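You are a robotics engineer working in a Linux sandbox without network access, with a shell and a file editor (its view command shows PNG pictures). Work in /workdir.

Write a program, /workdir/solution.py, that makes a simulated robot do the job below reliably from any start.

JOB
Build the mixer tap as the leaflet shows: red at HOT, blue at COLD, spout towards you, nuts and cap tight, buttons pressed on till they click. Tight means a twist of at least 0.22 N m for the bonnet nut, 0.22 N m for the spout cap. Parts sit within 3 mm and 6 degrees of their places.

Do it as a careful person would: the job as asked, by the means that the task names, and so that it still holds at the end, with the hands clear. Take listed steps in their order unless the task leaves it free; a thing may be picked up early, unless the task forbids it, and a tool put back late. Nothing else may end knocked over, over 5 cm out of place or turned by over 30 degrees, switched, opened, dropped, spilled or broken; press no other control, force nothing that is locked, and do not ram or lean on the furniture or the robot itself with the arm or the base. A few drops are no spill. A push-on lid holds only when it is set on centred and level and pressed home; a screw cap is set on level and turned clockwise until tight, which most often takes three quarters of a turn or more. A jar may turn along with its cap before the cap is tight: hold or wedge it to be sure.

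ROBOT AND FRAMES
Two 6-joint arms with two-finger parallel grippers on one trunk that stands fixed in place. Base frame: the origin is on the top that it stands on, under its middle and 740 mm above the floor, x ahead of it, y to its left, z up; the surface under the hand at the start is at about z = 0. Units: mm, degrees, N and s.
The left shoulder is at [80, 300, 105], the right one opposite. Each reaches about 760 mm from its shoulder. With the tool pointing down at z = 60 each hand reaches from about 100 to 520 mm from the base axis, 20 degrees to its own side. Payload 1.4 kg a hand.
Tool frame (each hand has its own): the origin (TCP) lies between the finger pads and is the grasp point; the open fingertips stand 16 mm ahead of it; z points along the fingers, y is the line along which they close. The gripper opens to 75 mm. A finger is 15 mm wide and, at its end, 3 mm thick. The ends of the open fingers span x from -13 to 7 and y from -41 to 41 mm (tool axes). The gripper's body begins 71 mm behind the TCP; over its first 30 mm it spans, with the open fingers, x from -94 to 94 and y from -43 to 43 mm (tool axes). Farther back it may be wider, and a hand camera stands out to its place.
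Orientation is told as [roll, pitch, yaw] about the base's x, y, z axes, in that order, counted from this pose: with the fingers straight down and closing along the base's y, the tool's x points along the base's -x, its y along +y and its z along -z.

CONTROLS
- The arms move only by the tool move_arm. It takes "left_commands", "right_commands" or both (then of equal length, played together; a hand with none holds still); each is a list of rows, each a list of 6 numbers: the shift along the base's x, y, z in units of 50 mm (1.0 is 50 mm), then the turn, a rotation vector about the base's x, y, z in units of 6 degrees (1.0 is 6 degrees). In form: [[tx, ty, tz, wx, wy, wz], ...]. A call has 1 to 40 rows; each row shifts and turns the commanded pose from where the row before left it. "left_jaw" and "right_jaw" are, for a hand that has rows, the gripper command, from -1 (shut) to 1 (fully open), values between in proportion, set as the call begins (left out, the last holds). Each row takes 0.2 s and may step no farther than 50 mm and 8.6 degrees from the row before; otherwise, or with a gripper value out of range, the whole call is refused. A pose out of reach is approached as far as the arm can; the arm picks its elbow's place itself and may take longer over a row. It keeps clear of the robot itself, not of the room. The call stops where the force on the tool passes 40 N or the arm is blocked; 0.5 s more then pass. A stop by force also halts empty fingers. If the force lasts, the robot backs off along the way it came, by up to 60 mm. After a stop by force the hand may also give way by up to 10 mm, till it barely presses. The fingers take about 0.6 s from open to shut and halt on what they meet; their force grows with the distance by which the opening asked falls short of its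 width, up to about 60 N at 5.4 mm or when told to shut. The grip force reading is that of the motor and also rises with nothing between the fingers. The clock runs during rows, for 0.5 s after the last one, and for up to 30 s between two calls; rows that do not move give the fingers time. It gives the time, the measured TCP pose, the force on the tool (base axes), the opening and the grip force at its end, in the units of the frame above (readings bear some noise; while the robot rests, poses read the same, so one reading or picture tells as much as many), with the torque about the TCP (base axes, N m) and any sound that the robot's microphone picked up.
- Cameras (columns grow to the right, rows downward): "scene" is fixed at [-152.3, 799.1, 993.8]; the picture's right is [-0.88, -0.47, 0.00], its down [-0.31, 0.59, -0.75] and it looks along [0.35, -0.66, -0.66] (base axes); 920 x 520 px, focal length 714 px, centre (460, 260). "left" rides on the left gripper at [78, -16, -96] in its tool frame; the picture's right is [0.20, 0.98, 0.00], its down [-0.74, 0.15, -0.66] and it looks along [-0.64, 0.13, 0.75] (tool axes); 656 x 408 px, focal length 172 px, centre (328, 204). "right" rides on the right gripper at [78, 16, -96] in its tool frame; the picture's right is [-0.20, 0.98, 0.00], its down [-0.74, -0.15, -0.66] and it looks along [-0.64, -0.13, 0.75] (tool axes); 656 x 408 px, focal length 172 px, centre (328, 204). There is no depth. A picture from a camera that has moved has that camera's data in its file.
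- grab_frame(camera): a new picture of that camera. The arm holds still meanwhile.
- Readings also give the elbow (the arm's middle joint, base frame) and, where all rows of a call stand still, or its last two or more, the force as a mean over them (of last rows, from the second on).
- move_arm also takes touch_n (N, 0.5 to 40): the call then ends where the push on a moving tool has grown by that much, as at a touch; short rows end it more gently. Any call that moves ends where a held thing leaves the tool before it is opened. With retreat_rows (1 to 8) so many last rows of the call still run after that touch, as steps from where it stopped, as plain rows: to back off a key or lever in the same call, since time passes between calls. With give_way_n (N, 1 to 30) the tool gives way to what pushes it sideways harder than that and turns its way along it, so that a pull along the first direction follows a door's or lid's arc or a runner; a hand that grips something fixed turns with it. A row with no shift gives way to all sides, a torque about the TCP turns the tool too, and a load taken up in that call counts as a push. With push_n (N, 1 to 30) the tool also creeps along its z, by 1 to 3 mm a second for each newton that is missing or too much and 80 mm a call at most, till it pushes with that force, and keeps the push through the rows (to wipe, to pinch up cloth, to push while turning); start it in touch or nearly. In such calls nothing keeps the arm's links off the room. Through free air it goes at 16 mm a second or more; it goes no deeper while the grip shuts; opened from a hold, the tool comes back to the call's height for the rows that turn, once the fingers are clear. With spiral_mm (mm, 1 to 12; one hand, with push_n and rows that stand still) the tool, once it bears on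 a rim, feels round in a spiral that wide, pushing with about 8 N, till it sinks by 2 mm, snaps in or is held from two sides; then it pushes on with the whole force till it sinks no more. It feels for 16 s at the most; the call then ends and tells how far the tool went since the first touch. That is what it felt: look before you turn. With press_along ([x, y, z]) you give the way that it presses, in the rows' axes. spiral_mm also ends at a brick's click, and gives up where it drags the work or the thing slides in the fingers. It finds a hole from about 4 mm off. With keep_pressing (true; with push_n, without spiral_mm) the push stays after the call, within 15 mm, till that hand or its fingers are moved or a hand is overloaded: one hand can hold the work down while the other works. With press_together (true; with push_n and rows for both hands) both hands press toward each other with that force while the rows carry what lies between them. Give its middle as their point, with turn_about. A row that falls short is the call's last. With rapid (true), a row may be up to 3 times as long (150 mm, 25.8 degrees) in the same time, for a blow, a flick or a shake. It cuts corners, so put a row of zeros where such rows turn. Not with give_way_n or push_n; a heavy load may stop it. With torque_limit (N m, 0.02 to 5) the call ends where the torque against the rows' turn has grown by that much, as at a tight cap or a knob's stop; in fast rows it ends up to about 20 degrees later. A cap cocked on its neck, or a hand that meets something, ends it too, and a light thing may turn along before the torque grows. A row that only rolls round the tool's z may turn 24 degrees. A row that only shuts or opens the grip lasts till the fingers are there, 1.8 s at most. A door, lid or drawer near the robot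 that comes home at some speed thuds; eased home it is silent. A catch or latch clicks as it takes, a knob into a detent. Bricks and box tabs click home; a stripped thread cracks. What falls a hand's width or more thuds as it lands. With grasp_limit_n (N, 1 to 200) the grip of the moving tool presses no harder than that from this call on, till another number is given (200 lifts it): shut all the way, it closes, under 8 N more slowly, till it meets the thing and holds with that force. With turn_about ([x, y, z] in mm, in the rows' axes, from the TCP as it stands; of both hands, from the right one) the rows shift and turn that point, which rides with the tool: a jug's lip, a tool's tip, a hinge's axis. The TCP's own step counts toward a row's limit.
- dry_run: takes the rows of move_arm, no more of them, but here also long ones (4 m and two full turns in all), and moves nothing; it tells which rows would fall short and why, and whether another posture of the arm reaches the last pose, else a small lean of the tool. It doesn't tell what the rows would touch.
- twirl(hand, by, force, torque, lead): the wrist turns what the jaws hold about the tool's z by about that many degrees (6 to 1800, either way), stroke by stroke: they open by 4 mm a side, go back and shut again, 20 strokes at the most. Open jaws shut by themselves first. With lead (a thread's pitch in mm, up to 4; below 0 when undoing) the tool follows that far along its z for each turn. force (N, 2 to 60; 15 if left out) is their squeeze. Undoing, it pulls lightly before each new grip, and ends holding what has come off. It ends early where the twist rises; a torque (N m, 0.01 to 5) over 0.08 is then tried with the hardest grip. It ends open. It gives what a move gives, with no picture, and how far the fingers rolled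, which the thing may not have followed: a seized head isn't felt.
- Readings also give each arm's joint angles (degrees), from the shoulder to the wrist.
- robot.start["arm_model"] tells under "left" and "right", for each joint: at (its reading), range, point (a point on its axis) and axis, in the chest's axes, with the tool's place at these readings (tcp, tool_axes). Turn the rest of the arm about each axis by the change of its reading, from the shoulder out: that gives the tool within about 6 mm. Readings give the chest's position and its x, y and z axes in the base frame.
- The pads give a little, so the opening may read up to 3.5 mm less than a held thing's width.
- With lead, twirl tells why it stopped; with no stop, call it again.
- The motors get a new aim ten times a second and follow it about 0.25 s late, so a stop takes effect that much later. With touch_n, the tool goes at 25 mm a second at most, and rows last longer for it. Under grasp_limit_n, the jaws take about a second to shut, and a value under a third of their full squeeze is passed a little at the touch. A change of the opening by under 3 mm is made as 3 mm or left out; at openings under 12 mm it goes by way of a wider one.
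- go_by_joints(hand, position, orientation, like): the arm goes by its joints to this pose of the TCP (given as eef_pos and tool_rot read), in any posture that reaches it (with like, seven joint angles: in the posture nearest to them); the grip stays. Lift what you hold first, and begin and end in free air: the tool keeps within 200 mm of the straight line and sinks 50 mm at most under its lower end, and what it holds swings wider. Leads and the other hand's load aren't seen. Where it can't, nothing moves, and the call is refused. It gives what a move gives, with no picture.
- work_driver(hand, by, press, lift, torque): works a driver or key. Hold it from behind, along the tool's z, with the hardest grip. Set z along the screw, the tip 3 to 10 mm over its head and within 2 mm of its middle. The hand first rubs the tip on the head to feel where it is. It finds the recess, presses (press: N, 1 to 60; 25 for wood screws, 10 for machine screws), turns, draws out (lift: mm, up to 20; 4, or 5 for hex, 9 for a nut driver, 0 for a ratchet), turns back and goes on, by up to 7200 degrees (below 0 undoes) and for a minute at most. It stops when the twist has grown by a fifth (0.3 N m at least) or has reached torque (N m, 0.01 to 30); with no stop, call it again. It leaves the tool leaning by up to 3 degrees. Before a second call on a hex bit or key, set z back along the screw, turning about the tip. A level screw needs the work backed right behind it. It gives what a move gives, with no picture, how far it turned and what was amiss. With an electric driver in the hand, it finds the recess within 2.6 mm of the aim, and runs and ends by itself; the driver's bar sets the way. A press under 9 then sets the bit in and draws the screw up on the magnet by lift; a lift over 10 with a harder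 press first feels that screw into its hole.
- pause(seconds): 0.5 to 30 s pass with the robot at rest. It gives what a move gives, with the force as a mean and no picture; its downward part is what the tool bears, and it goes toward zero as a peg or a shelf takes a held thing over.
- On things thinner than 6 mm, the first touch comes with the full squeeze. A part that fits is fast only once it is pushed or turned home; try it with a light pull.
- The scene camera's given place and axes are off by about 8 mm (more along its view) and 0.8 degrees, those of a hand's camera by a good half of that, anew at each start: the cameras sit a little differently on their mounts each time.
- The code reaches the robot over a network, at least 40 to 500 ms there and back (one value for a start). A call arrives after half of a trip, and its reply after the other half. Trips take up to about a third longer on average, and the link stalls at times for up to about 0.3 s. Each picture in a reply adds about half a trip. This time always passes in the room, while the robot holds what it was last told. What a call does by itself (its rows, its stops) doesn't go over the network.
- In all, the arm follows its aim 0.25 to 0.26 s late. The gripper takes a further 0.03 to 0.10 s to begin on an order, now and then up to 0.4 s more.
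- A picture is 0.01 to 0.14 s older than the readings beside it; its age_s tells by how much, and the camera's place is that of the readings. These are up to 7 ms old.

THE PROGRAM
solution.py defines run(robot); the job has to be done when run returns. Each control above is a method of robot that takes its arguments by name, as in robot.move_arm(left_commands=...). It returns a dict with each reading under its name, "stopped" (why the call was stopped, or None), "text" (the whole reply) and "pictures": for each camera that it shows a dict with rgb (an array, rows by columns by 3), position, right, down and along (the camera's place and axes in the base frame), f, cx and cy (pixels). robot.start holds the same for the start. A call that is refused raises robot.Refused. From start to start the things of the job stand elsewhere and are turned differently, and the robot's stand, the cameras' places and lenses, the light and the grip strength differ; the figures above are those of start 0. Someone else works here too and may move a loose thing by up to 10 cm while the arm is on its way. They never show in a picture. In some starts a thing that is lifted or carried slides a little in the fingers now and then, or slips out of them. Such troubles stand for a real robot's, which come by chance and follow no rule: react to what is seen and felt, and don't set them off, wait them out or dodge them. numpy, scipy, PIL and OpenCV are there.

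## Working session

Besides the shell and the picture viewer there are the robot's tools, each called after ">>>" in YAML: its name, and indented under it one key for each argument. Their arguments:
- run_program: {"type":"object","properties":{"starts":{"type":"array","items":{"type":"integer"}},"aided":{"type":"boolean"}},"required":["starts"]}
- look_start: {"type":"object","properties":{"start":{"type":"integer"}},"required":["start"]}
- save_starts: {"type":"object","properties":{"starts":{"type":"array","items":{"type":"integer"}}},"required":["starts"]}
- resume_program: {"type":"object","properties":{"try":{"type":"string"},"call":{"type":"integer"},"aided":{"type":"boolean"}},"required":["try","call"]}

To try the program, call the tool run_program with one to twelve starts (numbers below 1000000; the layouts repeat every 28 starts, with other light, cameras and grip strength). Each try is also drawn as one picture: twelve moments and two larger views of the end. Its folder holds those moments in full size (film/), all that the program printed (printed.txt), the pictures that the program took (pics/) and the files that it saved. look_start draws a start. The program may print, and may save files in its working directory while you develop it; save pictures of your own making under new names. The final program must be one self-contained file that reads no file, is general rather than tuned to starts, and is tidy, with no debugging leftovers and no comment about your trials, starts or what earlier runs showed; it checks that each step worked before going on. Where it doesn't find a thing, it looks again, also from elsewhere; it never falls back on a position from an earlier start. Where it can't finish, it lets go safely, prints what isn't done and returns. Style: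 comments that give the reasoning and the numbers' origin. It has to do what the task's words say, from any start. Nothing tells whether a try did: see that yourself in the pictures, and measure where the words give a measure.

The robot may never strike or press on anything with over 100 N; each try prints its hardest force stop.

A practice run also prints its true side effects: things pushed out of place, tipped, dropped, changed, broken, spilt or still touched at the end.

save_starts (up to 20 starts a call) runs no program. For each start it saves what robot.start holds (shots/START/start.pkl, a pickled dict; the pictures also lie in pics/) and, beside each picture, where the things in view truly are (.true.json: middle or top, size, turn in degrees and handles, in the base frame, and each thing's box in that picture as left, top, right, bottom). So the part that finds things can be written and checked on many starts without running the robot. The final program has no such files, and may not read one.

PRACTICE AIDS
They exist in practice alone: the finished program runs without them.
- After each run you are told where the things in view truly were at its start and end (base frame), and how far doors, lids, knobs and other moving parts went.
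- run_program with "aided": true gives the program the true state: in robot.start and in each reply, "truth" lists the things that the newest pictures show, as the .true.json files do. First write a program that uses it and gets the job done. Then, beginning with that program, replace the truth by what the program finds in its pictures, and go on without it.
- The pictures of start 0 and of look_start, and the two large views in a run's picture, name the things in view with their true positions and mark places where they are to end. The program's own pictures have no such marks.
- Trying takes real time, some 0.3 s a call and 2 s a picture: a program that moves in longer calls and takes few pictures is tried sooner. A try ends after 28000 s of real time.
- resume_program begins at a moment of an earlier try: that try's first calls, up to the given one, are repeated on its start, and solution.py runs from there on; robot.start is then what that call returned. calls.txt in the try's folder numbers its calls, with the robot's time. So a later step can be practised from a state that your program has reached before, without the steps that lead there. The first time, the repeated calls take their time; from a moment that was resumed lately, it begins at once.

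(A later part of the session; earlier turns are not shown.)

```bash
cd /workdir && sed -n 80,140p hook.py; cat resume.json; grep "== spout cap" runs/030_start202/log.txt; ls runs/030_start202 | head -40
```

```text
    DEV["seeking"] = part; return _seek(self, part)
DROP = _json.load(open("/workdir/drop.json")) if _os.path.exists("/workdir/drop.json") else {}
_rng = np.random.default_rng(int(_os.getcwd().split("start")[-1]) if "start" in _os.getcwd() else 0)
def travel(self, arm, p, R, opening=None):
    part = arm.load
    if part and getattr(part, "drops", 0) < 1 and _rng.random() < DROP.get(part.name, DROP.get("all", 0)):
        part.drops = 1; self.park(self.left if arm is self.right else self.right)
        poses = arm.route(p, R, self.obstacles(), opening); k = max(1, int(len(poses) * _rng.uniform(.2, .85)))
        arm.go(poses[:k]); log("  DROP", part.name, part.pose()[0])
        arm.follow(poses[k:k + 2], opening=min(75, arm.gripped + 7))
        arm.load = None; part.lose(); arm.lose_step(); raise Trouble(f"the {part.name} was dropped on purpose")
    return _travel(self, arm, p, R, opening)
Search.fallen, Job.travel, Job.seek = fallen, travel, seek
_allowed = Arm.allowed
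def allowed(self, poses, skip=()):
    real = self.robot
    class Spy:
        Refused = real.Refused
        def dry_run(s, **k):
            DEV["dry"] = DEV.get("dry", 0) + 1; DEV["calls"] += 1; r = real.dry_run(**k)
            if "every row" not in r["text"]: log("  DRY", DEV["dry"], len(skip), poses[-1][0], r["text"][:260])
            return r
    self.robot = Spy()
    try: return _allowed(self, poses, skip)
    finally: self.robot = real
Arm.allowed = allowed
_sa = Job.spout_angle
def spout_angle(self):
    r = _sa(self); log("  SPOUT", round(r, 1)); return r
Job.spout_angle = spout_angle
Arm.call, Arm.look, Job.plan, Job.__init__, Job.do, Search.candidates = call, look, plan, init, do, cand
def _probe(j, part):
    arm = j.right; part.R = np.eye(3); hold = Hold(usual_handle(part), 45, 0); j.approach(arm, part, hold)
    g = Grasp(arm, part, part.p, part.R, hold, j.obstacles(part), 20); arm.settle(*g.pose(SCREWED[part.name]), within=0.8)
    arm.send([], rest=6, opening=0, grasp_limit_n=200); p, R = arm.order; h0 = heading(arm.R); out = []
    for k in range(1, 6):
        arm.send([(p, turn(-k * 0.75 * UP) @ R)], rest=3); out.append((round(heading(arm.R) - h0, 1), arm.reply["right_ft_torque"][2]))
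    log("PROBE", out); arm.send([], rest=5, opening=60); j.withdraw(arm, part); j.park(arm)
def _lay(j, part, variants):
    def let_go(self, arm, p, R, spread):
        part = arm.load; arm.look(); arm.load = None; held = part.pose()[1]
        self.scene.put(part, p, aligning(held[:, 2], R[:, 2]) @ held, spread)
        if DEV["v"].get("ease"):
            arm.send([], rest=4, opening=0, grasp_limit_n=DEV["v"]["ease"]); arm.look()
            arm.send([(arm.order[0] - DEV["v"]["down"] * UP, arm.order[1])], rest=3); arm.look()
        arm.send([], rest=4, opening=min(75, arm.gripped + DEV["v"].get("gape", 11.5))); arm.look()
        self.withdraw(arm, part); arm.look()
    Job.let_go = let_go; DEV["part"] = part
    lying = [aligning(UP, turn(way * UP)[:, 0]) for way in (240, 0, 120, 45, 60, 180, 300)]
    while variants:
        part.sought = False
        if part.p is not None: part.lose()
        j.seek(part); s = slant(part.R); log("STATE", round(s))
        if s > 135:
            DEV["v"] = variants.pop(0); rests = [(R, 60, DEV["v"]["slack"]) for R in lying]; log("VARIANT", DEV["v"])
        elif s > 45: DEV["v"] = {}; rests = [(OVER, 75, 45)]
        else: DEV["v"] = {}; rests = [(R, 60, 3) for R in lying]
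        plans = []; handle = handles(part)[0] if s < 45 else usual_handle(part)._replace(tips=0.8 * part.shape.top * UP, axes=OVER)
        for R, *lim in rests:
            spot = j.relay_spot(part, R)
            plans += [(pl, a, spot, R) for a in (j.right, j.left) for pl in [_plan(j, a, part, handle, spot, R, 15, *lim)] if pl]
{"run": "026_start182", "k": "_seek13", "to": 0, "before": "_lay(j, j.parts[[i for i,p in enumerate(j.parts) if p.p is None][0]], [dict(slack=3.3,ease=4,down=2),dict(slack=3.3,ease=4,down=2),dict(slack=0),dict(slack=3.3,ease=8,down=2)])", "from": 0}== spout cap 0.0 step 18 call 801 real 1705s
calls.txt
film
film.png
ground.png
log.txt
ov
pics
printed.txt
seek1.pkl
seek10.pkl
seek11.pkl
seek12.pkl
seek13.pkl
seek14.pkl
seek15.pkl
seek16.pkl
seek17.pkl
seek18.pkl
seek2.pkl
seek3.pkl
seek4.pkl
seek5.pkl
seek6.pkl
seek7.pkl
seek8.pkl
seek9.pkl
solution.py
state0.pkl
state1.pkl
state10.pkl
state11.pkl
state12.pkl
state13.pkl
state14.pkl
state15.pkl
state16.pkl
state17.pkl
state18.pkl
state2.pkl
state3.pkl
```

```bash
cd /workdir && sed -n 140,175p hook.py; echo '{"run": "030_start202", "k": 18}' > resume.json; tail -3 runs/030_start202/calls.txt; sed -n 799,803p runs/030_start202/calls.txt
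```

```text
            plans += [(pl, a, spot, R) for a in (j.right, j.left) for pl in [_plan(j, a, part, handle, spot, R, 15, *lim)] if pl]
        log("COSTS", [round(p[0].cost) for p in plans])
        pl, a, spot, R = min(plans, key=lambda x: x[0].cost); log("CHOSEN", a.name, pl.take.yaw, pl.take.lean, pl.put.yaw, pl.put.lean, R[:, 2])
        try: j.take(a, part, pl.take); j.set_down(a, spot, R, pl.put, pl.tilt)
        except Trouble as t: log("T", t)
        part.tried = []
def run(robot):
    try:
        if "arm_model" in robot.start and robot.start.get("t", 0) < 1:
            _run(robot)
            if DROP.get("probe") and not DEV["job"].steps: _probe(DEV["job"], DEV["job"].parts[-1])
        else:
            c = _json.load(open("/workdir/resume.json")); j, k = _restore(robot, f"/workdir/runs/{c['run']}/state{c['k']}.pkl")
            exec(c.get('before', ''), globals(), dict(j=j))
            _steps(j, c.get('from', k), c.get('to', len(LEAFLET)))
            exec(c.get('after', ''), globals(), dict(j=j))
            j.finish() if 'to' not in c else j.park(j.right)
    except Exception: log(_tb.format_exc())
    j = DEV["job"]
    if j.ground is not None: cv2.imwrite("ground.png", np.clip(relief(j.standing(), j.ground) * 2, 0, 255).astype(np.uint8)[::-1, ::-1])
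    log("END", f"real {_time.time() - DEV['t0']:.0f}s", [(t.name, _rel(t.pose()[0])) for t in j.parts if t.p is not None])
963 2088.2 s grab_frame
964 2098.6 s dry_run
965 2103.3 s move_arm
799 1628.0 s move_arm
800 1629.9 s move_arm
801 1630.3 s grab_frame
802 1635.5 s dry_run
803 1639.0 s move_arm
```

>>> resume_program:
  try: "030_start202"
  call: 801

```text
start 202: the program ran to its end; ended at 1979 s after 122 calls; force stops 0; side effects: none; picture: runs/031_start202/film.png
truly, at the start (base frame, mm): base plate middle [360.0, 115.0, 17.0], turned 1.0 degrees; deck cover middle [276.0, 27.0, 8.0], turned 1.0 degrees; valve seat middle [179.0, -47.0, 5.0], turned -126.0 degrees; hot cartridge middle [129.0, 222.0, 39.0], turned -109.0 degrees; bell cover middle [417.0, -222.0, 17.0], turned -80.0 degrees; tap knob middle [376.0, 222.0, 12.0], turned -69.0 degrees; bearing ring middle [160.0, -226.0, 4.0], turned -116.0 degrees; valve seat middle [196.0, -119.0, 5.0], turned -105.0 degrees; cold cartridge middle [224.0, 189.0, 39.0], turned -109.0 degrees; bell cover middle [435.0, -309.0, 17.0], turned -94.0 degrees; tap knob middle [598.0, 112.0, 12.0], turned -101.0 degrees; bearing ring middle [228.0, -347.0, 4.0], turned -89.0 degrees; diverter middle [176.0, 205.0, 21.0], turned -109.0 degrees; spout middle [389.0, -413.0, 40.0], turned -78.0 degrees; bonnet nut middle [438.0, -81.0, 7.0], turned -91.0 degrees; hot button middle [233.0, -110.0, 6.0], turned -96.0 degrees
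truly, at the end (base frame, mm): base plate middle [323.0, -189.0, 33.0], turned 90.0 degrees; deck cover middle [323.0, -191.0, 43.0], turned 90.0 degrees; bell cover middle [323.0, -91.0, 68.0], turned -65.0 degrees; tap knob middle [323.0, -290.0, 96.0], turned -138.0 degrees; bearing ring middle [323.0, -190.0, 55.0], turned -98.0 degrees; bell cover middle [322.0, -290.0, 68.0], turned -94.0 degrees; tap knob middle [323.0, -90.0, 96.0], turned -123.0 degrees; bearing ring middle [324.0, -190.0, 95.0], turned -18.0 degrees; spout middle [251.0, -188.0, 91.0], turned -92.0 degrees; bonnet nut middle [323.0, -290.0, 72.0], turned -178.0 degrees; hot button middle [323.0, -90.0, 114.0], turned -141.0 degrees; cold button middle [323.0, -290.0, 114.0], turned -141.0 degrees; spout cap middle [323.0, -190.0, 110.0], turned 14.0 degrees; buffer middle [278.0, 310.0, 21.0], turned 0.0 degrees; wooden stand middle [390.0, -414.0, 17.0], turned -78.0 degrees; fridge door middle [328.0, 560.0, 46.0], turned -90.0 degrees
```

```bash
cd /workdir && cat runs/031_start202/printed.txt; grep -v -e DRY -e "PLAN.*None" -e settle runs/031_start202/log.txt | cut -c1-210 | head -50; cp -r src src_v10; cat src/20_shapes.py
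```

```text
== spout cap 0.0 step 18 call 801 real 1226s
  PLAN right spout cap [ 147.1 -319.9   -0.5] -> [240.   0.  -0.] cost 41 tips [0. 0. 3.] take 325 -35 put 120 -35.0 tilt 0 3.9s
  1640 #805 r travel/travel 17 {'right_jaw': 0.33} tcp [-166.6 -131.7   40. ] F [ 0.  -0.9  0.2] w 49.0 g 0.0
  LOOK 1 take/approach spout cap sup 0.8 at [-172.4 -128.9   -0.5] tilt [0. 0.] hd -0.1 sw -0.14 
  1642 #807 r take/approach 4  tcp [-166.9 -131.3   22.8] F [ 1.2 -0.4  1.7] w 49.0 g 0.0
  LOOK 2 take/approach spout cap sup 0.79 at [-172.4 -128.9   -0.5] tilt [0. 0.] hd -0.1 sw -0.13 
  1647 #810 r take/take 5 {'grasp_limit_n': 40, 'right_jaw': -1.0} tcp [-167.3 -132.6   19.5] F [ 1.5 -0.3  2.1] w 40.0 g 34.3
  1648 #811 r take/take 4  tcp [-165.  -133.5   31.9] F [-0.2 -0.2 -0.8] w 40.0 g 34.3 foot [-169.9 -130.    11.8]
  LOOK 3 take/take spout cap sup 0.74 at [-170.8 -129.9   12.2] tilt [-1.8  0.7] hd 0.3 sw 0.02 inhand [-6.7 -0.2 19.8] 36.4 
  1668 #814 r travel/travel 40  tcp [-85.4 198.9  32.3] F [-0.7 -1.5 -1.1] w 40.0 g 33.9 foot [-81.9 193.8  12.3]
  LOOK 4 move_aside/set_down spout cap sup 0.82 at [-82.5 195.2  12. ] tilt [ 0.6 -1.2] hd 155.2 sw 0.05 inhand [-6.7 -0.2 19.8] 36.8 
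  1672 #817 r set_down/touch 6 {'touch_n': 6} tcp [-87.  196.3  19.8] F [-0.9 -0.4  2.1] w 40.0 g 34.6 foot [-83.5 191.   -0.1]
  1674 #818 r set_down/let_go 4 {'right_jaw': 0.37} tcp [-86.8 196.1  18.1] F [ 0.5 -2.   1.1] w 51.9 g 0.0
  1676 #819 r let_go/withdraw 5  tcp [-86.7 195.1  40.2] F [ 0.2 -0.7 -0.3] w 51.9 g 0.0
  LOOK 5 relay/move_aside spout cap sup 0.84 at [-82.9 190.8   0. ] tilt [-0.  0.] hd 155.4 sw 0.09 
  PLAN right spout cap [239.3  -1.1   0. ] -> [ 320.6 -192.5  105.9] cost 7 tips [0. 0. 3.] take 265 0 put 25 0.0 tilt 0 0.1s
  1681 #821 r travel/travel 17 {'right_jaw': 0.65} tcp [-83.8 189.2  43.2] F [-0.4 -1.1 -0.9] w 61.9 g 0.0
  LOOK 6 take/approach spout cap sup 0.82 at [-82.8 190.6  -0. ] tilt [-0.  0.] hd 155.4 sw 0.05 
  1683 #823 r take/approach 5  tcp [-83.  189.7  23.3] F [-0.6  0.3  0.3] w 61.9 g 0.1
  LOOK 7 take/approach spout cap sup 0.79 at [-82.8 190.6  -0. ] tilt [-0.  0.] hd 155.4 sw 0.03 {'bonnet nut': 0.26}
  1690 #827 r take/take 5 {'grasp_limit_n': 40, 'right_jaw': -1.0} tcp [-83.1 190.4  18.3] F [-0.9 -1.4  1.2] w 40.0 g 34.7
  1691 #828 r take/take 4  tcp [-83.3 191.1  31.5] F [ 0.2 -0.4 -1.3] w 40.0 g 34.8 foot [-83.2 191.2  13.1]
  LOOK 8 take/take spout cap sup 0.81 at [-82.7 191.6  12.4] tilt [-0.3 -0.7] hd 155.5 sw -0.26 inhand [-0.8 -0.4 18.2] 1.3 
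  1696 #830 r travel/travel 16  tcp [ -0.5   0.4 144.2] F [2.2 0.3 0. ] w 40.0 g 34.5 foot [ -0.1   0.2 125.9]
  LOOK 9 place/insert spout cap sup 0.8 at [ -0.7  -0.2 126.4] tilt [0.4 0.1] hd 119.1 sw -0.26 inhand [-0.9 -0.3 18.2] 1.3 
  LOOK 10 insert/align spout cap sup 0.8 at [  2.1   1.  112.8] tilt [-0.4 -0.2] hd 119.4 sw -0.26 inhand [-0.9 -0.3 18.2] 1.4 
  LOOK 11 insert/align spout cap sup 0.83 at [ -0.2  -0.  110.9] tilt [-0. -0.] hd 119.4 sw -0.27 inhand [-0.9 -0.3 18.2] 1.5 
  1706 #838 r insert/touch 6 {'touch_n': 10} tcp [ -1.    1.  121.3] F [2.3 0.9 6.4] w 40.0 g 34.6 foot [ -0.3   0.9 103.1]
  LOOK 12 insert/arrived spout cap sup 0.8 at [ -0.    0.1 103.7] tilt [-0.6 -0.1] hd 119.4 sw -0.27 inhand [-1.  -0.4 18.2] 1.6 
  1708 #840 r place/let_go 4 {'right_jaw': 0.37} tcp [ -1.5  -0.7 120.7] F [ 0.1 -0.5 -0.4] w 52.0 g 0.1
  1710 #841 r let_go/withdraw 5  tcp [ -3.2  -1.3 146.8] F [-1.3 -0.2 -0.7] w 52.0 g 0.1
  LOOK 13 mount/place spout cap sup 0.85 at [ -0.1  -0.1 104.2] tilt [-0.6 -0.1] hd 119.4 sw -0.23 
  1714 #844 r travel/travel 10 {'right_jaw': 0.07} tcp [-112.3   -1.7  147.7] F [0.8 0.1 0.5] w 40.0 g 0.1
  LOOK 14 spout_angle/spout_angle spout cap sup 0.86 at [ -0.   -0.1 103.9] tilt [-0.7 -0.1] hd 119.4 sw -0.22 
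  SPOUT 0.2
  1719 #847 r clamp_spout/swivel 6  tcp [-110.6   -0.9  117.6] F [ 0.4 -0.2  1.1] w 40.0 g 0.1
  1721 #848 r clamp_spout/swivel 5 {'right_jaw': -0.48} tcp [-110.6   -0.7  116.8] F [1.  0.1 0.7] w 20.1 g 0.0
  1723 #849 r clamp_spout/swivel 4  tcp [-109.8   -6.2  117.1] F [-0.5  0.6 -0.2] w 20.1 g 0.0
  1729 #853 r clamp_spout/swivel 4 {'right_jaw': 0.07} tcp [-108.9   -5.5  118.2] F [0.7 0.3 0.3] w 40.0 g 0.0
  1731 #854 r clamp_spout/swivel 5  tcp [-109.6   -5.9  145. ] F [-0.6 -0.4 -0.2] w 40.0 g 0.1
  1734 #856 r travel/travel 7 {'right_jaw': 0.07} tcp [-109.6   -4.5  145. ] F [ 0.5  0.  -1.1] w 40.0 g 0.0
  LOOK 15 spout_angle/spout_angle spout cap sup 0.83 at [ -0.   -0.1 103.9] tilt [-0.8  0. ] hd 119.4 sw -0.21 
  SPOUT 1.5
  1738 #859 r travel/travel 13 {'right_jaw': 0.65} tcp [  0.    0.8 148.1] F [-0.6 -0.5  0. ] w 62.1 g 0.1
  LOOK 16 tighten/approach spout cap sup 0.76 at [  0.1  -0.2 103.9] tilt [-0.2 -0.2] hd 0.0 sw -0.20 
  1741 #861 r tighten/approach 5  tcp [ -0.2   0.2 123.8] F [1.7 0.4 0.9] w 62.1 g 0.1
  LOOK 17 tighten/approach spout cap sup 0.83 at [  0.   -0.2 103.8] tilt [-0.4 -0.3] hd 0.0 sw -0.19 
  1755 #866 r tighten/stroke 0 {'hand': 'right', 'by': 110, 'lead': 2, 'force': 25, 'torque': 0.35} tcp [ -1.6   1.1 124.1] yaw -65 F [ 0.8  1.8 -0.3] w 60.5 g 0.1 fingers rolled: 110.0 strokes: 2
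  LOOK 18 clamp_spout/tighten spout cap sup 0.81 at [ -0.    0.2 103.1] tilt [-0.1  0.4] hd -0.0 sw -0.19 
  1773 #870 r tighten/stroke 0 {'hand': 'right', 'by': 110, 'lead': 2, 'force': 25, 'torque': 0.35} tcp [  0.9   2.6 123.5] yaw -64 F [ 0.  -0.5 -0.6] w 61.0 g 0.1 fingers rolled: 110.0 strokes: 2


# ---------------------------------------------------------------------------- shapes

class Solid:
    """A convex lump that hides what lies behind it and stands in the hand's way."""

    def __init__(self, corners):
        self.corners = np.array(corners, float)
        self.hull = ConvexHull(self.corners)
        self.planes = np.unique(self.hull.equations.round(4), axis=0)
        self.middle = self.corners.mean(0)
        self.radius = np.linalg.norm(self.corners - self.middle, axis=1).max()

    def surface(self, step=7):
        """Points all over the lump, about so many mm apart."""
        points = []
        for triangle in self.corners[self.hull.simplices]:
            n = int(np.ptp(triangle, axis=0).max() / step * 1.5) + 1
            shares = [(i, j, n - i - j) for i in range(n + 1) for j in range(n + 1 - i)]
            points.append(np.array(shares) @ triangle / n)
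        points = np.vstack(points)
        kept = np.unique(np.floor(points / step), axis=0, return_index=True)[1]
        return np.vstack([self.corners, points[kept]])

    def hides(self, points, eye, grow):
        """Which lines of sight pass through the lump when it is grown by so many mm each."""
        rays, aim = eye - points, self.middle - eye
        miss = aim @ aim - (rays @ aim) ** 2 / (rays * rays).sum(1)
        near = np.flatnonzero(miss < (self.radius + 3) ** 2)
        hidden = np.zeros(len(points), bool)
        if len(near):
            normals = self.planes[:, :3].T
            slope = rays[near] @ normals + 1e-9
            cut = (grow[near, None] - self.planes[:, 3] - points[near] @ normals) / slope
            enter = np.where(slope < 0, cut, 0).max(1)
            hidden[near] = np.maximum(enter, 0) < np.where(slope > 0, cut, 1).min(1)
        return hidden


def circle(radius, z, x=0.0, y=0.0, count=16, arc=(0, 360)):
    angles = (arc[0] + (arc[1] - arc[0]) * (np.arange(count) + 0.5) / count) * RAD
    return np.c_[x + radius * np.cos(angles), y + radius * np.sin(angles), np.full(count, z)]


class Shape:
    """A thing's edges, solids and colours in its own frame, z up from its foot.

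    Edges of one patch number lie close together, so that a small error of the camera's
    pose shifts them in the picture as one; patch -1 serves only for the last, fine fit."""

    def __init__(self):
        self.marks = np.zeros((0, 7))  # point, tangent and patch of each edge sample
        self.rods, self.solids, self.skin = [], [], []

    def mark(self, points, tangents, patch):
        rows = np.c_[points, np.broadcast_to(tangents, points.shape), np.full(len(points), patch)]
        self.marks = np.vstack([self.marks, rows])
        return self

    def line(self, a, b, patch=-1, step=5):
        a, b = np.array(a, float), np.array(b, float)
        length = np.linalg.norm(b - a)
        shares = np.linspace(0, 1, max(3, round(length / step)) + 2)[1:-1, None]
        return self.mark(a + (b - a) * shares, (b - a) / length, patch)

    def rim(self, radius, z, x=0.0, y=0.0, patch=0, arc=(0, 360)):
        count = max(4, round((6 + 1.5 * round(radius)) * (arc[1] - arc[0]) / 360))
        points = circle(radius, z, x, y, count, arc)
        return self.mark(points, np.cross(UP, points - (x, y, z)) / radius, patch)

    def rod(self, a, b, radius, end_radius=None, patch=0, outline=True):
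        """A cylinder or cone; where its outline lies depends on the eye."""
        a, b = np.array(a, float), np.array(b, float)
        end_radius = end_radius or radius
        if outline:
            self.rods.append((a, b, radius, end_radius, patch))
        ring = circle(1, 0) @ aligning(UP, b - a).T
        return self.solid(np.vstack([a + radius * ring, b + end_radius * ring]))

    def drum(self, radius, foot, top, top_radius=None, x=0.0, y=0.0, patch=0, outline=True):
        return self.rod((x, y, foot), (x, y, top), radius, top_radius, patch, outline)

    def solid(self, corners):
        self.solids.append(Solid(corners))
        return self

    def box(self, xs, ys, zs):
        return self.solid([(x, y, z) for x in xs for y in ys for z in zs])

    def paint(self, colour, points, weight=1.0):
        """These points have that colour; with a weight below zero, they have not."""
        self.skin += [(colour, np.array(point, float), weight / len(points)) for point in points]
        return self

    @cached_property
    def flesh(self):
        """Its colours however it lies; a round thing has those of its top all the way down."""
        levels = (1, 0.65, 0.3) if self.round else (1,)
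        return [(colour, point * (1, 1, level), weight / len(levels))
                for colour, point, weight in self.skin for level in levels]

    @cached_property
    def middle(self):
        return self.marks[:, :3].mean(0)

    @cached_property
    def size(self):
        return np.linalg.norm(self.marks[:, :3] - self.middle, axis=1).mean()

    @cached_property
    def round(self):
        return self.size < 32  # all but the plates and the spout

    @cached_property
    def cloud(self):
        return np.vstack([solid.surface(7 if solid.radius < 80 else 12) for solid in self.solids])

    @cached_property
    def top(self):
        return self.cloud[:, 2].max()

    def lowest(self, R):
        return (self.cloud @ R[2]).min()

    def summit(self, p, R):
        """The height that it reaches round its own axis when it has the pose p, R."""
        return p[2] + (self.cloud[np.linalg.norm(self.cloud[:, :2], axis=1) < 35] @ R[2]).max()

    def edges(self, eye):
        """The edge samples as seen from a point of the thing's frame, hidden ones too."""
        found = [self.marks]
        for a, b, radius, end_radius, patch in self.rods:
            length = np.linalg.norm(b - a)
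            axis = (b - a) / length
            level = (eye - a) @ axis
            out = eye - a - level * axis
            gap = np.linalg.norm(out) + 1e-6
            cos = np.clip((radius + (end_radius - radius) * level / length) / gap, -1, 1)
            shares = np.linspace(0, 1, max(2, round(length / 4)) + 2)[1:-1, None]
            for sin in np.sqrt(1 - cos * cos) * np.array([-1, 1]):
                side = (cos * out + sin * np.cross(axis, out)) / gap
                along = b - a + (end_radius - radius) * side
                steady = np.r_[along / np.linalg.norm(along), patch]
                found.append(np.c_[a + radius * side + shares * along,
                                   np.tile(steady, (len(shares), 1))])
        return np.vstack(found)


@lru_cache(None)
def hand_shape(side, opening):
    """The gripper in its tool frame, measured in its own camera's pictures.

    Each finger is a wedge on a bar, with a straight side towards the camera. The two differ a
    little, and the left gripper is the mirror image of the right one."""
    shape = Shape()
    for sign, (back_low, back_high), shoulder in ((-1, (-11.6, -46.9), (5.1, 24.0, -67.0)),
                                                  (1, (-15.1, -39.4), (7.0, 25.1, -59.0))):
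        def at(x, out, z):
            return x, side * sign * (opening / 2 + out), z
        ridge = [at(7.5, 1.4, 15), at(7.2, 6.7, -13.2), at(6.1, 23.0, -49.1), at(*shoulder)]
        for a, b in zip(ridge, ridge[1:]):
            shape.line(a, b, patch=0 if sign < 0 else 1, step=3)
        shape.line(at(5.7, 0.3, 15.5), at(5.7, 2.3, 15.5), patch=0 if sign < 0 else 1)
        shape.line(at(back_low, 0, 8), at(back_high, 0, -40), patch=0 if sign < 0 else 1)
        back = [at(back_low, 0, 8), at(back_high, 0, -40), at(back_high, 8, -40)]
        tip = [at(x, out, 15.5) for x in (-7, 6.5) for out in (0, 2)]
        shape.solid(tip + back[:1] + ridge[:2] + [at(7, 0, -13), at(-27, 0, -13), at(-27, 4, -13)])
        shape.solid(ridge[1:] + back[1:] + [at(7, 0, -13), at(-27, 0, -13), at(-27, 4, -13),
                                            at(7, 0, -68), at(-70, 0, -68), at(-70, 20, -68)])
        shape.solid([at(x, out, z) for x in (-96, -50) for out in (0, 25) for z in (-54, -70)])
    return shape.box((-94, 8), (-46, 46), (-200, -69))
```

```bash
cd /workdir && cat src/25_parts.py; sed -n 140,500p src/30_vision.py
```

```text
# The parts' dimensions were measured by fitting these edges to calibrated pictures.
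BOARD, SIDE_TOP, MIDDLE_TOP, PITCH, HUB = F(30.6), F(74.1), F(108.9), 100.0, F(32.6)


def strip(xs, ys, z, counts=(2, 6)):
    return [(x, y, z) for x in np.linspace(*xs, counts[0]) for y in np.linspace(*ys, counts[1])]


def body_shape():
    """The board with its three posts: HOT at +y, the front at -x."""
    shape, wide, long = Shape(), F(41.2), F(148.6)
    shape.box((-wide, wide), (-long, long), (0, BOARD))
    shape.line((wide, -long, BOARD), (wide, long, BOARD), step=10)
    shape.line((-wide, -long, 0), (-wide, long, 0), step=10)
    outer = F(13.5)
    shape.rim(outer, MIDDLE_TOP).rim(F(7.7), MIDDLE_TOP).drum(F(13.1), BOARD, MIDDLE_TOP, patch=-1)
    near, far, inner, outer = F(-40.2), F(-29.2), F(69.9), F(130.4)
    for patch, sign, colour in ((1, 1, "red"), (4, -1, "blue")):
        y = sign * PITCH
        shape.rim(F(14.6), SIDE_TOP, 0, y, patch).rim(F(9.5), SIDE_TOP, 0, y, patch)
        shape.drum(F(14.1), BOARD, SIDE_TOP, y=y, patch=patch)
        label = [(near, sign * inner, BOARD), (far, sign * inner, BOARD),
                 (far, sign * outer, BOARD), (near, sign * outer, BOARD)]
        for a, b in zip(label, label[1:] + label[:1]):
            shape.line(a, b, patch + 1, step=4)
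        shape.rim(F(4.4), BOARD, -31, sign * 139, patch + 1).rim(F(4.4), BOARD, 31, sign * 139, patch + 2)
        shape.line((-wide, sign * long, BOARD), (wide, sign * long, BOARD), patch + 2)
        shape.paint(colour, strip((-38, -32), (sign * 76, sign * 124), BOARD), 0.45)
    return shape.paint("teak", strip((-20, 30), (-55, 55), BOARD), 0.1)


def plate_shape(colour, half, top, rim, holes):
    """A strip with round ends and a hole for each post."""
    shape = Shape()
    for patch, y in enumerate((0, PITCH, -PITCH)):
        shape.rim(holes[patch > 0], top, 0, y, patch)
    for patch, sign in ((1, 1), (2, -1)):
        shape.rim(rim, top, 0, sign * (half - rim), patch, arc=(90 - 90 * sign, 270 - 90 * sign))
        shape.line((sign * rim, -PITCH, top), (sign * rim, PITCH, top))
    shape.solid(np.vstack([circle(rim, z, 0, y) for z in (0, top) for y in (half - rim, rim - half)]))
    shape.paint(colour, [(0, y, top) for y in (0, PITCH, -PITCH)], -0.3)
    shape.paint(colour, strip((-35, 35), (-110, 110), top) + [(0, 138, top), (0, -138, top)], -0.7)
    return shape.paint(colour, strip((-21, 21), (-110, 110), top, (2, 12)))


def round_shape(colour, radius, top, rim, hole=None, mouth=None):
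    """An upright cylinder whose top face has the radius rim, perhaps with a hole in it, which
    has the radius mouth underneath."""
    shape = Shape().rim(rim, top).drum(radius, 0, top - max(0, radius - rim), outline=top > 12)
    shape.rim(radius, 0)
    if hole:
        shape.rim(hole, top).rim(mouth or hole, 0)
    shape.paint(colour, circle(1, top, count=3), -0.3 if hole else 0.3)
    shape.paint(colour, circle(1.3 * radius + 3, top), -1)
    return shape.paint(colour, circle((rim + (hole or 0)) / 2, top, count=10))


def cartridge_shape(colour):
    radius, shoulder = F(9.5), F(27.6)
    shape = Shape().drum(radius, 0, shoulder).rim(radius, 0).rim(F(9.3), shoulder)
    shape.drum(F(4.7), shoulder, 65).rim(F(5.0), F(65.1))
    return shape.paint(colour, circle(7, shoulder, count=10), 1.3).paint("brass", circle(2, 65), 0.3)


def button_shape(colour):
    """A chamfered cap with a socket underneath."""
    radius, brim = F(10.0), F(9.0)
    shape = Shape().rim(radius, brim).rim(F(7.1), 12).rim(F(9.7), 0).rim(F(5.3), 0)
    shape.solid(np.vstack([circle(radius, 0), circle(radius, brim), circle(7.2, 12)]))
    return shape.paint(colour, circle(5, 12, count=10)).paint(colour, circle(15, 12), -1)


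def cap_shape():
    """Chrome with a tall chamfer; its side mirrors the table and hardly shows."""
    radius, brim, rim, top = F(20.4), F(13.0), F(17.9), F(19.1)
    shape = Shape().rim(rim, top).rim(radius, brim).rim(radius, 0).rim(F(13.7), 0)
    shape.solid(np.vstack([circle(radius, 0), circle(radius, brim), circle(rim, top)]))
    return shape.paint("pale", circle(9, top, count=10), 1.3).paint("pale", circle(29, top), -1)


def spout_shape():
    """The hub stands at the origin; the tube runs along -x, where it is to point."""
    top, radius, tube, reach = HUB, F(20.4), F(8.9), F(-152.4)
    shape = Shape().rim(radius, top).rim(F(14.2), top).drum(radius, 0, top).rim(F(20.0), 0).rim(F(14.2), 0)
    path = [(-22, 0, F(17.4)), (-70, 0, F(31.8)), (-120, 0, F(51.5)), (-145, 0, F(53.7))]
    for a, b, patch in zip(path, path[1:], (0, 1, 2)):
        shape.rod(a, b, tube, patch=patch)
    shape.drum(F(11.1), 28, 41, x=reach, patch=2).rim(F(11.3), F(39.7), x=reach, patch=2, arc=(80, 280))
    core = np.vstack([np.linspace(a, b, 3, endpoint=False) for a, b in zip(path, path[1:])])[1:]
    beside = [point + 22 * np.roll(side, 1) for point in core[1::3] for side in circle(1, 0, count=8)]
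    shape.flesh = Shape().paint("pale", core, 0.7).paint("pale", beside, -0.5).paint(
        "pale", circle(15, top / 2, count=4), 0.3).skin
    shape.paint("pale", [(-50, 0, 33), (-95, 0, 48), (-125, 0, 60), (-140, 0, 60)], 0.4)
    shape.paint("teak", strip((-120, -35), (-20, 20), -2, (6, 2)), 0.4)  # its cradle
    shape.paint("pale", circle(4, top, count=4), -0.5)
    return shape.paint("pale", circle(17, top, count=8), 0.5)


SHAPES = {
    "body": body_shape(),
    "base plate": plate_shape("dark", F(127.6), 5, F(27.2), (F(14.0), F(15.1))),
    "deck cover": plate_shape("pale", F(128.6), 16, F(28.0), (F(14.1), F(15.0))),
    "valve seat": round_shape("dark", F(9.2), 10, F(9.4), F(4.0)),
    "hot cartridge": cartridge_shape("red"),
    "cold cartridge": cartridge_shape("blue"),
    "bonnet nut": round_shape("brass", F(19.3), 14, F(18.5), F(5.8), F(14.8)),
    "bell cover": round_shape("pale", F(26.0), 33, F(21.1), F(7.4), F(21.0)),
    "tap knob": round_shape("white", F(20.7), 24, F(19.5), F(5.7)),
    "hot button": button_shape("red"),
    "cold button": button_shape("blue"),
    "diverter": round_shape("brass", F(7.5), 29, F(6.9)),
    "bearing ring": round_shape("dark", F(20.4), 8, F(20.6), F(14.0)),
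    "spout": spout_shape(),
    "spout cap": cap_shape(),
}
PLATES = ("base plate", "deck cover")

# What some parts are laid out on, in the part's frame; it stays behind as an obstacle.
PROPS = {
    "base plate": Shape().box((-21, 21), (-58, 58), (-14, 0)),
    "spout": Shape().box((-172, 23), (-22, 22), (-8, 0)).box((-170, -136), (-19, 19), (0, 28)),
    **dict.fromkeys(("hot cartridge", "cold cartridge", "diverter"), Shape().drum(30, -6, 11)),
}
        along /= np.linalg.norm(along, axis=-1, keepdims=True) + 1e-9
        return uv, along[..., ::-1] * (1, -1)

    def pulls(self, points, normals):
        """n x 6: pixels that points move along the normals for a motion (shift, spin)."""
        local = (points - self.eye) @ self.axes
        outward = (normals * local[:, :2]).sum(1) / local[:, 2]
        pull = np.c_[normals, -outward] * (self.focal / local[:, 2:]) @ self.axes.T
        return np.hstack([pull, np.cross(points, pull)])

    def inside(self, points, border=4):
        uv = self.project(points)
        ahead = (points - self.eye) @ self.axes[:, 2] > 25
        return ahead & (np.abs(uv - self.centre) < self.centre - border).all(-1)

    def mask(self, things):
        """Notes which pixels are clear of these things, with a margin."""
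        covered = np.zeros(self.rgb.shape[:2], np.uint8)
        for thing in things:
            p, R = thing.pose()
            for solid in thing.shape.solids:
                uv = np.clip(self.project(solid.corners @ R.T + p), -5000, 5000)
                cv2.fillConvexPoly(covered, cv2.convexHull(uv.round().astype(np.int32)), 1)
        self.clear = 1 - cv2.dilate(covered, np.ones((7, 7)))

    def agreement(self, uv, normals):
        """From -1 to 1: how well the picture has edges with these normals at uv."""
        grain = sample(self.grain, uv) / np.float32(1000)
        return (grain[..., 0] * (normals[..., 0] ** 2 - normals[..., 1] ** 2)
                + grain[..., 1] * 2 * normals[..., 0] * normals[..., 1])

    def fit(self, marks, p, R):
        """The mean agreement of edge samples whose frame has the pose p, R."""
        uv, normals = self.normals(marks[:, :3] @ R.T + p, marks[:, 3:6] @ R.T)
        return self.agreement(uv[None], normals[None]).mean()

    def nearest_edges(self, uv, normals, reach):
        """Pixels along each normal to the nearest clear edge, and a trust in it from 0 to 1."""
        steps = np.arange(-reach - 1.5, reach + 1.6, 0.5)
        profile = sample(self.image, uv[:, None] + steps[:, None] * normals[:, None]) / 16
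        slope = np.linalg.norm(profile[:, 2:] - profile[:, :-2], axis=2)
        slope, steps = (slope[:, :-2] + 2 * slope[:, 1:-1] + slope[:, 2:]) / 4, steps[3:-3]
        before, here, after = slope[:, :-2], slope[:, 1:-1], slope[:, 2:]
        merit = ((here >= before) & (here > after)) * np.minimum(here, 15)
        merit = merit * np.exp(-0.5 * (steps / (0.6 * reach)) ** 2)
        best = np.arange(len(uv)), merit.argmax(1)
        a, b, c = before[best], here[best], after[best]
        fine = np.clip(0.5 * (a - c) / np.minimum(a - 2 * b + c, -1e-6), -0.5, 0.5)
        return steps[best[1]] + 0.5 * fine, (merit[best] > 0) * np.clip((b - 2) / 5, 0, 1)


class Scene:
    """All poses and both arms' errors, with their joint uncertainty: a Kalman filter.

    Each picture is explained by the edges of the things that are known. That finds the
    camera, and so the fingers, among the things to some tenths of a millimetre, where the
    readings alone are off by a centimetre."""
    SLIDE = (1.5, 0.1, 2, 0.2, 3, 0.2)  # a held part can shift and turn only along the pads

    def __init__(self):
        self.cov = np.zeros((0, 0))
        self.things, self.hands, self.props = [], [], []

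    def reserve(self, spread):
        first = len(self.cov)
        self.cov = np.pad(self.cov, (0, len(spread)))
        slots = slice(first, len(self.cov))
        self.loosen(slots, spread)
        return slots

    def loosen(self, slots, spread):
        self.cov[slots, slots] += np.diag(np.square(spread, dtype=float))

    def add(self, name, shape, swell=0.5):
        """A thing whose place isn't known yet; its edges may seem so many mm too far out."""
        thing = Thing(name, shape)
        thing.slots = self.reserve(np.zeros(6))
        thing.swell_slot = self.reserve([swell / shape.size]).start
        self.things.append(thing)
        return thing

    def put(self, thing, p, R, spread, hand=None):
        """Gives a thing a fresh pose; the spread is in mm along, then degrees about, the axes."""
        thing.p, thing.R, thing.hand = np.array(p, float), R, hand
        self.cov[thing.slots], self.cov[:, thing.slots] = 0, 0
        self.loosen(thing.slots, spread)

    def hand_over(self, thing, p, R, hand):
        """Gives a thing to a hand, at a pose in its tool frame."""
        self.put(thing, p, R, (1, 0.4, 0.6, 0.5, 1.5, 0.7), hand)
        self.doubt_size(thing)
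        thing.firm = 0

    def doubt_size(self, thing):
        """Before another background its edges seem to lie otherwise; that is not to pass for depth."""
        self.cov[thing.swell_slot, thing.swell_slot] += (0.4 / thing.shape.size) ** 2

    def pin(self, thing):
        """Lets a fixed thing define the frame from now on."""
        rows = self.cov[thing.slots]
        self.cov -= rows.T @ np.linalg.solve(rows[:, thing.slots] + 1e-6 * np.eye(6), rows)

    def known(self):
        return [thing for thing in self.things if thing.p is not None]

    def apply(self, step):
        for hand in self.hands:
            hand.errors += step[hand.slots]
            hand.locate()
        for thing in self.known():
            thing.p = thing.p + step[thing.slots][:3]
            thing.R = turn(step[thing.slots][3:]) @ thing.R
            thing.swell += step[thing.swell_slot]

    def motions(self, thing, view):
        """6 x state: how each unknown moves the thing against the camera."""
        motions, hand = np.zeros((6, len(self.cov))), view.hand
        motions[:, thing.slots] = free_twists(thing.pose()[0], hand.R if thing.hand else np.eye(3))
        motions[:3, thing.swell_slot] = view.eye - thing.middle()  # larger looks like nearer
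        if thing.hand is None:
            motions[:, hand.slots] = -hand.motions
        motions[:, hand.slots][:, hand.MOUNT] = -free_twists(view.eye, hand.R)
        return motions

    def hidden(self, points, view, things, owners=None):
        hidden = ~view.inside(points)
        for number, thing in enumerate(things + self.props):
            p, R = thing.pose()
            local, eye = (points - p) @ R, (view.eye - p) @ R
            # Edges lie on solids, so these shrink a little; but keep clear of the fingers' outline.
            grow = np.full(len(points), 0.5 if thing is view.hand.fingers else -0.6)
            if owners is not None:
                grow[owners == number] = -0.6
            for solid in thing.shape.solids:
                hidden |= solid.hides(local, eye, grow)
        return hidden

    def in_sight(self, view):
        """The edge samples that the camera should see, by thing, in the thing's frame."""
        things = [t for t in self.known() if t.hand in (None, view.hand)]
        marks, points = [], []
        for thing in things:
            p, R = thing.pose()
            marks.append(thing.shape.edges((view.eye - p) @ R))
            points.append(marks[-1][:, :3] @ R.T + p)
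        owners = np.concatenate([np.full(len(m), k) for k, m in enumerate(marks)])
        shown = ~self.hidden(np.vstack(points), view, things, owners)
        sight = {thing: marks[k][shown[owners == k]] for k, thing in enumerate(things)}
        if view.opening < 30 or any(t.hand and t.loose for t in things):
            del sight[view.hand.fingers]  # they cover each other, and bend on what they hold
        return {thing: marks for thing, marks in sight.items() if len(marks) >= 6}

    @staticmethod
    def drawn(thing, marks, view):
        p, R = thing.pose()
        points = marks[:, :3] @ R.T + p + thing.swell * (view.eye - thing.middle())
        return (points, *view.normals(points, marks[:, 3:6] @ R.T))

    def support(self, thing, marks, view):
        """The share of a thing's edge samples that have an edge of the picture under them."""
        _, uv, normals = self.drawn(thing, marks, view)
        off, trust = view.nearest_edges(uv, normals, 1.5)
        along = view.agreement(uv[None], normals[None])[0]
        return np.mean((np.abs(off) < 0.9) & (trust > 0.3) & (along > 0.1))

    def swing(self, thing, view):
        """Turns a thing that swivels about its own axis to where its edges are met best."""
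        marks, turns = view.sight[thing], [turn(angle * UP) @ thing.R for angle in np.arange(-25, 25, 0.4)]
        thing.R = max(turns, key=lambda R: view.fit(marks, thing.p, R))
        thing.support = self.support(thing, marks, view)

    @staticmethod
    def sink(thing, marks, view):
        """Follows a held thing that has plainly slid down the pads, farther than the filter reaches."""
        (p, R), down = thing.pose(), unit(-view.hand.R[2] * (1, 0, 1))
        fits = [view.fit(marks, p + depth * view.hand.R @ down, R) for depth in np.arange(0, 20, 0.5)]
        if max(fits) > max(0.3, 0.1 + max(fits[:8])):
            thing.p = thing.p + 0.5 * np.argmax(fits) * down

    @staticmethod
    def droop(spout, marks, view):
        """The same for the spout, whose tube turns it about the closing line and about the hub."""
        hand, pivot = view.hand, HUB / 2 * UP
        middle = spout.p + spout.R @ pivot

        def fit(R):
            return view.fit(marks, hand.p + hand.R @ (middle - R @ pivot), hand.R @ R)

        R = max((turn([0, pitch, 0]) @ spout.R @ turn(yaw * UP)
                 for pitch in range(-40, 41, 2) for yaw in range(-20, 21)), key=fit)
        if fit(R) > 0.1 + fit(spout.R):
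            spout.p, spout.R = middle - R @ pivot, R

    def patches(self, view, sight):
        """For each patch: its thing, its shift by the unknowns, and the shifts that match it."""
        found = []
        for thing, marks in sight.items():
            points, uv, normals = self.drawn(thing, marks, view)
            motions = self.motions(thing, view)
            for patch in np.unique(marks[marks[:, 6] >= 0, 6]):
                mine = marks[:, 6] == patch
                if mine.sum() < 6:
                    continue
                middle = points[mine].mean(0)
                shift = view.pulls(np.array([middle, middle]), np.eye(2)) @ motions
                reach = int(np.clip(3.5 * np.sqrt(np.trace(shift @ self.cov @ shift.T)), 4, 36))
                steps = np.arange(-reach, reach + 1.0)
                grid = np.stack(np.meshgrid(steps, steps), -1).reshape(-1, 2)
                score = view.agreement(grid[:, None] + uv[mine], normals[mine]).mean(1)
                square = score.reshape(len(steps), -1)
                peaks = np.flatnonzero(square == cv2.dilate(square, np.ones((5, 5))))
                peaks = peaks[np.argsort(-score[peaks])[:10]]
                # Samples closer than 4 pixels repeat each other; clutter alone scores about 0.25.
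                count = min(mine.sum() * view.focal / np.linalg.norm(middle - view.eye), mine.sum(), 40)
                spread = 0.6 * np.linalg.inv(normals[mine].T @ normals[mine] / mine.sum() + 0.005 * np.eye(2))
                found.append((thing, shift, grid[peaks], (score[peaks] - 0.25) * count, spread))
        return sorted(found, key=lambda patch: -patch[3][0])

    def match(self, view, sight):
        """The correction that best explains where the patches are, and the things it shows.

        A beam search: each patch that is matched narrows where the others may be."""
        patches = self.patches(view, sight)
        if not patches:
            return np.zeros(len(self.cov)), set()
        shifts = np.vstack([patch[1] for patch in patches])
        joint = shifts @ self.cov @ shifts.T
        for k, patch in enumerate(patches):
            joint[2 * k:2 * k + 2, 2 * k:2 * k + 2] += patch[4]
        beam = [(0.0, np.zeros(len(joint)), joint, {})]
        for k, (_, _, peaks, worth, spread) in enumerate(patches):
            pair, grown = slice(2 * k, 2 * k + 2), list(beam)
            for score, mean, cov, picks in beam:
                inverse, off = np.linalg.inv(cov[pair, pair]), peaks - mean[pair]
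                gain = (worth - 0.5 * ((off @ inverse) * off).sum(1)
                        + 0.5 * np.log(np.linalg.det(inverse @ spread)))
                lever = cov[:, pair] @ inverse
                for j in np.flatnonzero(gain > (-4 if len(picks) < 2 else 0))[:4]:
                    grown.append((score + gain[j], mean + lever @ off[j], cov - lever @ cov[pair],
                                  {**picks, k: peaks[j]}))
            beam = sorted(grown, key=lambda guess: -guess[0])[:16]
        picks = beam[0][3]
        if not picks:
            return np.zeros(len(self.cov)), set()
        rows = np.array([(2 * k, 2 * k + 1) for k in picks]).ravel()
        weights = np.linalg.solve(joint[np.ix_(rows, rows)], np.concatenate(list(picks.values())))
        return self.cov @ shifts[rows].T @ weights, {patches[k][0] for k in picks}

    def evidence(self, view, sight, reach):
        """Information matrix and vector that the edges give on the unknowns."""
        matrix, vector = np.zeros_like(self.cov), np.zeros(len(self.cov))
        for thing, marks in sight.items():
            points, uv, normals = self.drawn(thing, marks, view)
            off, trust = view.nearest_edges(uv, normals, reach)
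            pulls = view.pulls(points, normals)
            weight = trust / (1 + (off / (0.3 * reach)) ** 2) / 0.5 ** 2  # half a pixel a sample
            own, pull = (pulls.T * weight) @ pulls, (pulls.T * weight) @ off
            # Light and blur move all of a thing's edges alike, however many samples there are:
            # by about 0.2 pixels across the view, and in depth as if it were that much larger.
            middle = points.mean(0)
            depth = np.linalg.norm(middle - view.eye)
            size = np.linalg.norm(points - middle, axis=1).mean()
            blur = 0.2 * depth / view.focal
            common = free_twists(middle, aligning(UP, middle - view.eye)) * blur
            common *= np.r_[1, 1, max(1, depth / size / 2), np.full(3, 1 / size / RAD)]
            damp = np.linalg.inv(np.eye(6) + own @ common @ common.T)
            motions = self.motions(thing, view)
            matrix += motions.T @ damp @ own @ motions
            vector += motions.T @ damp @ pull
        return matrix, vector

    def absorb(self, view):
        """Fits the scene to a picture and notes how well each thing in view showed."""
        hand = view.hand
        kept = np.exp(-np.abs(view.q - hand.last_seen).sum() / 40)  # slack changes as joints turn
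        slack = np.arange(len(self.cov))[hand.slots][hand.SLACK]
        hand.errors[hand.SLACK] *= kept
        self.cov[slack] *= kept
        self.cov[:, slack] *= kept
        self.cov[slack, slack] += hand.PLAY ** 2 * (1.2 - kept ** 2)
        hand.q = hand.last_seen = view.q
        hand.fingers.shape = hand_shape(hand.side, round(view.opening, 1))

        def shift(step):
            self.apply(step)
            view.eye, view.axes = hand.camera()

        shift(np.zeros(len(self.cov)))
        sight = self.in_sight(view)
        slid = [thing for thing, marks in sight.items() if thing.hand and thing.loose
                and self.support(thing, marks, view) < 0.8 * thing.firm]
        for thing in slid:
            self.sink(thing, sight[thing], view)
            if thing.name == "spout":
                self.droop(thing, sight[thing], view)
            self.loosen(thing.slots, self.SLIDE)
            self.doubt_size(thing)
        total, matched = self.match(view, sight)
        shift(total)
        view.sight = self.in_sight(view)
        used = {thing: marks for thing, marks in view.sight.items() if thing in matched}
        for reach in (3, 2.5, 2, 2, 1.5, 1.5):
            matrix, vector = self.evidence(view, used, reach)
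            gain = self.cov @ np.linalg.inv(np.eye(len(total)) + matrix @ self.cov)
            step = gain @ (vector + matrix @ total) - total
            shift(step)
            total = total + step
        self.cov = (gain + gain.T) / 2
        view.mask([thing for thing in self.known() if thing.hand is hand])
        for thing in self.things:
            thing.support = None
        for thing, marks in view.sight.items():
            thing.support = self.support(thing, marks, view)
        for thing in slid:
            thing.firm = max(thing.support or 0, 0.5)
```

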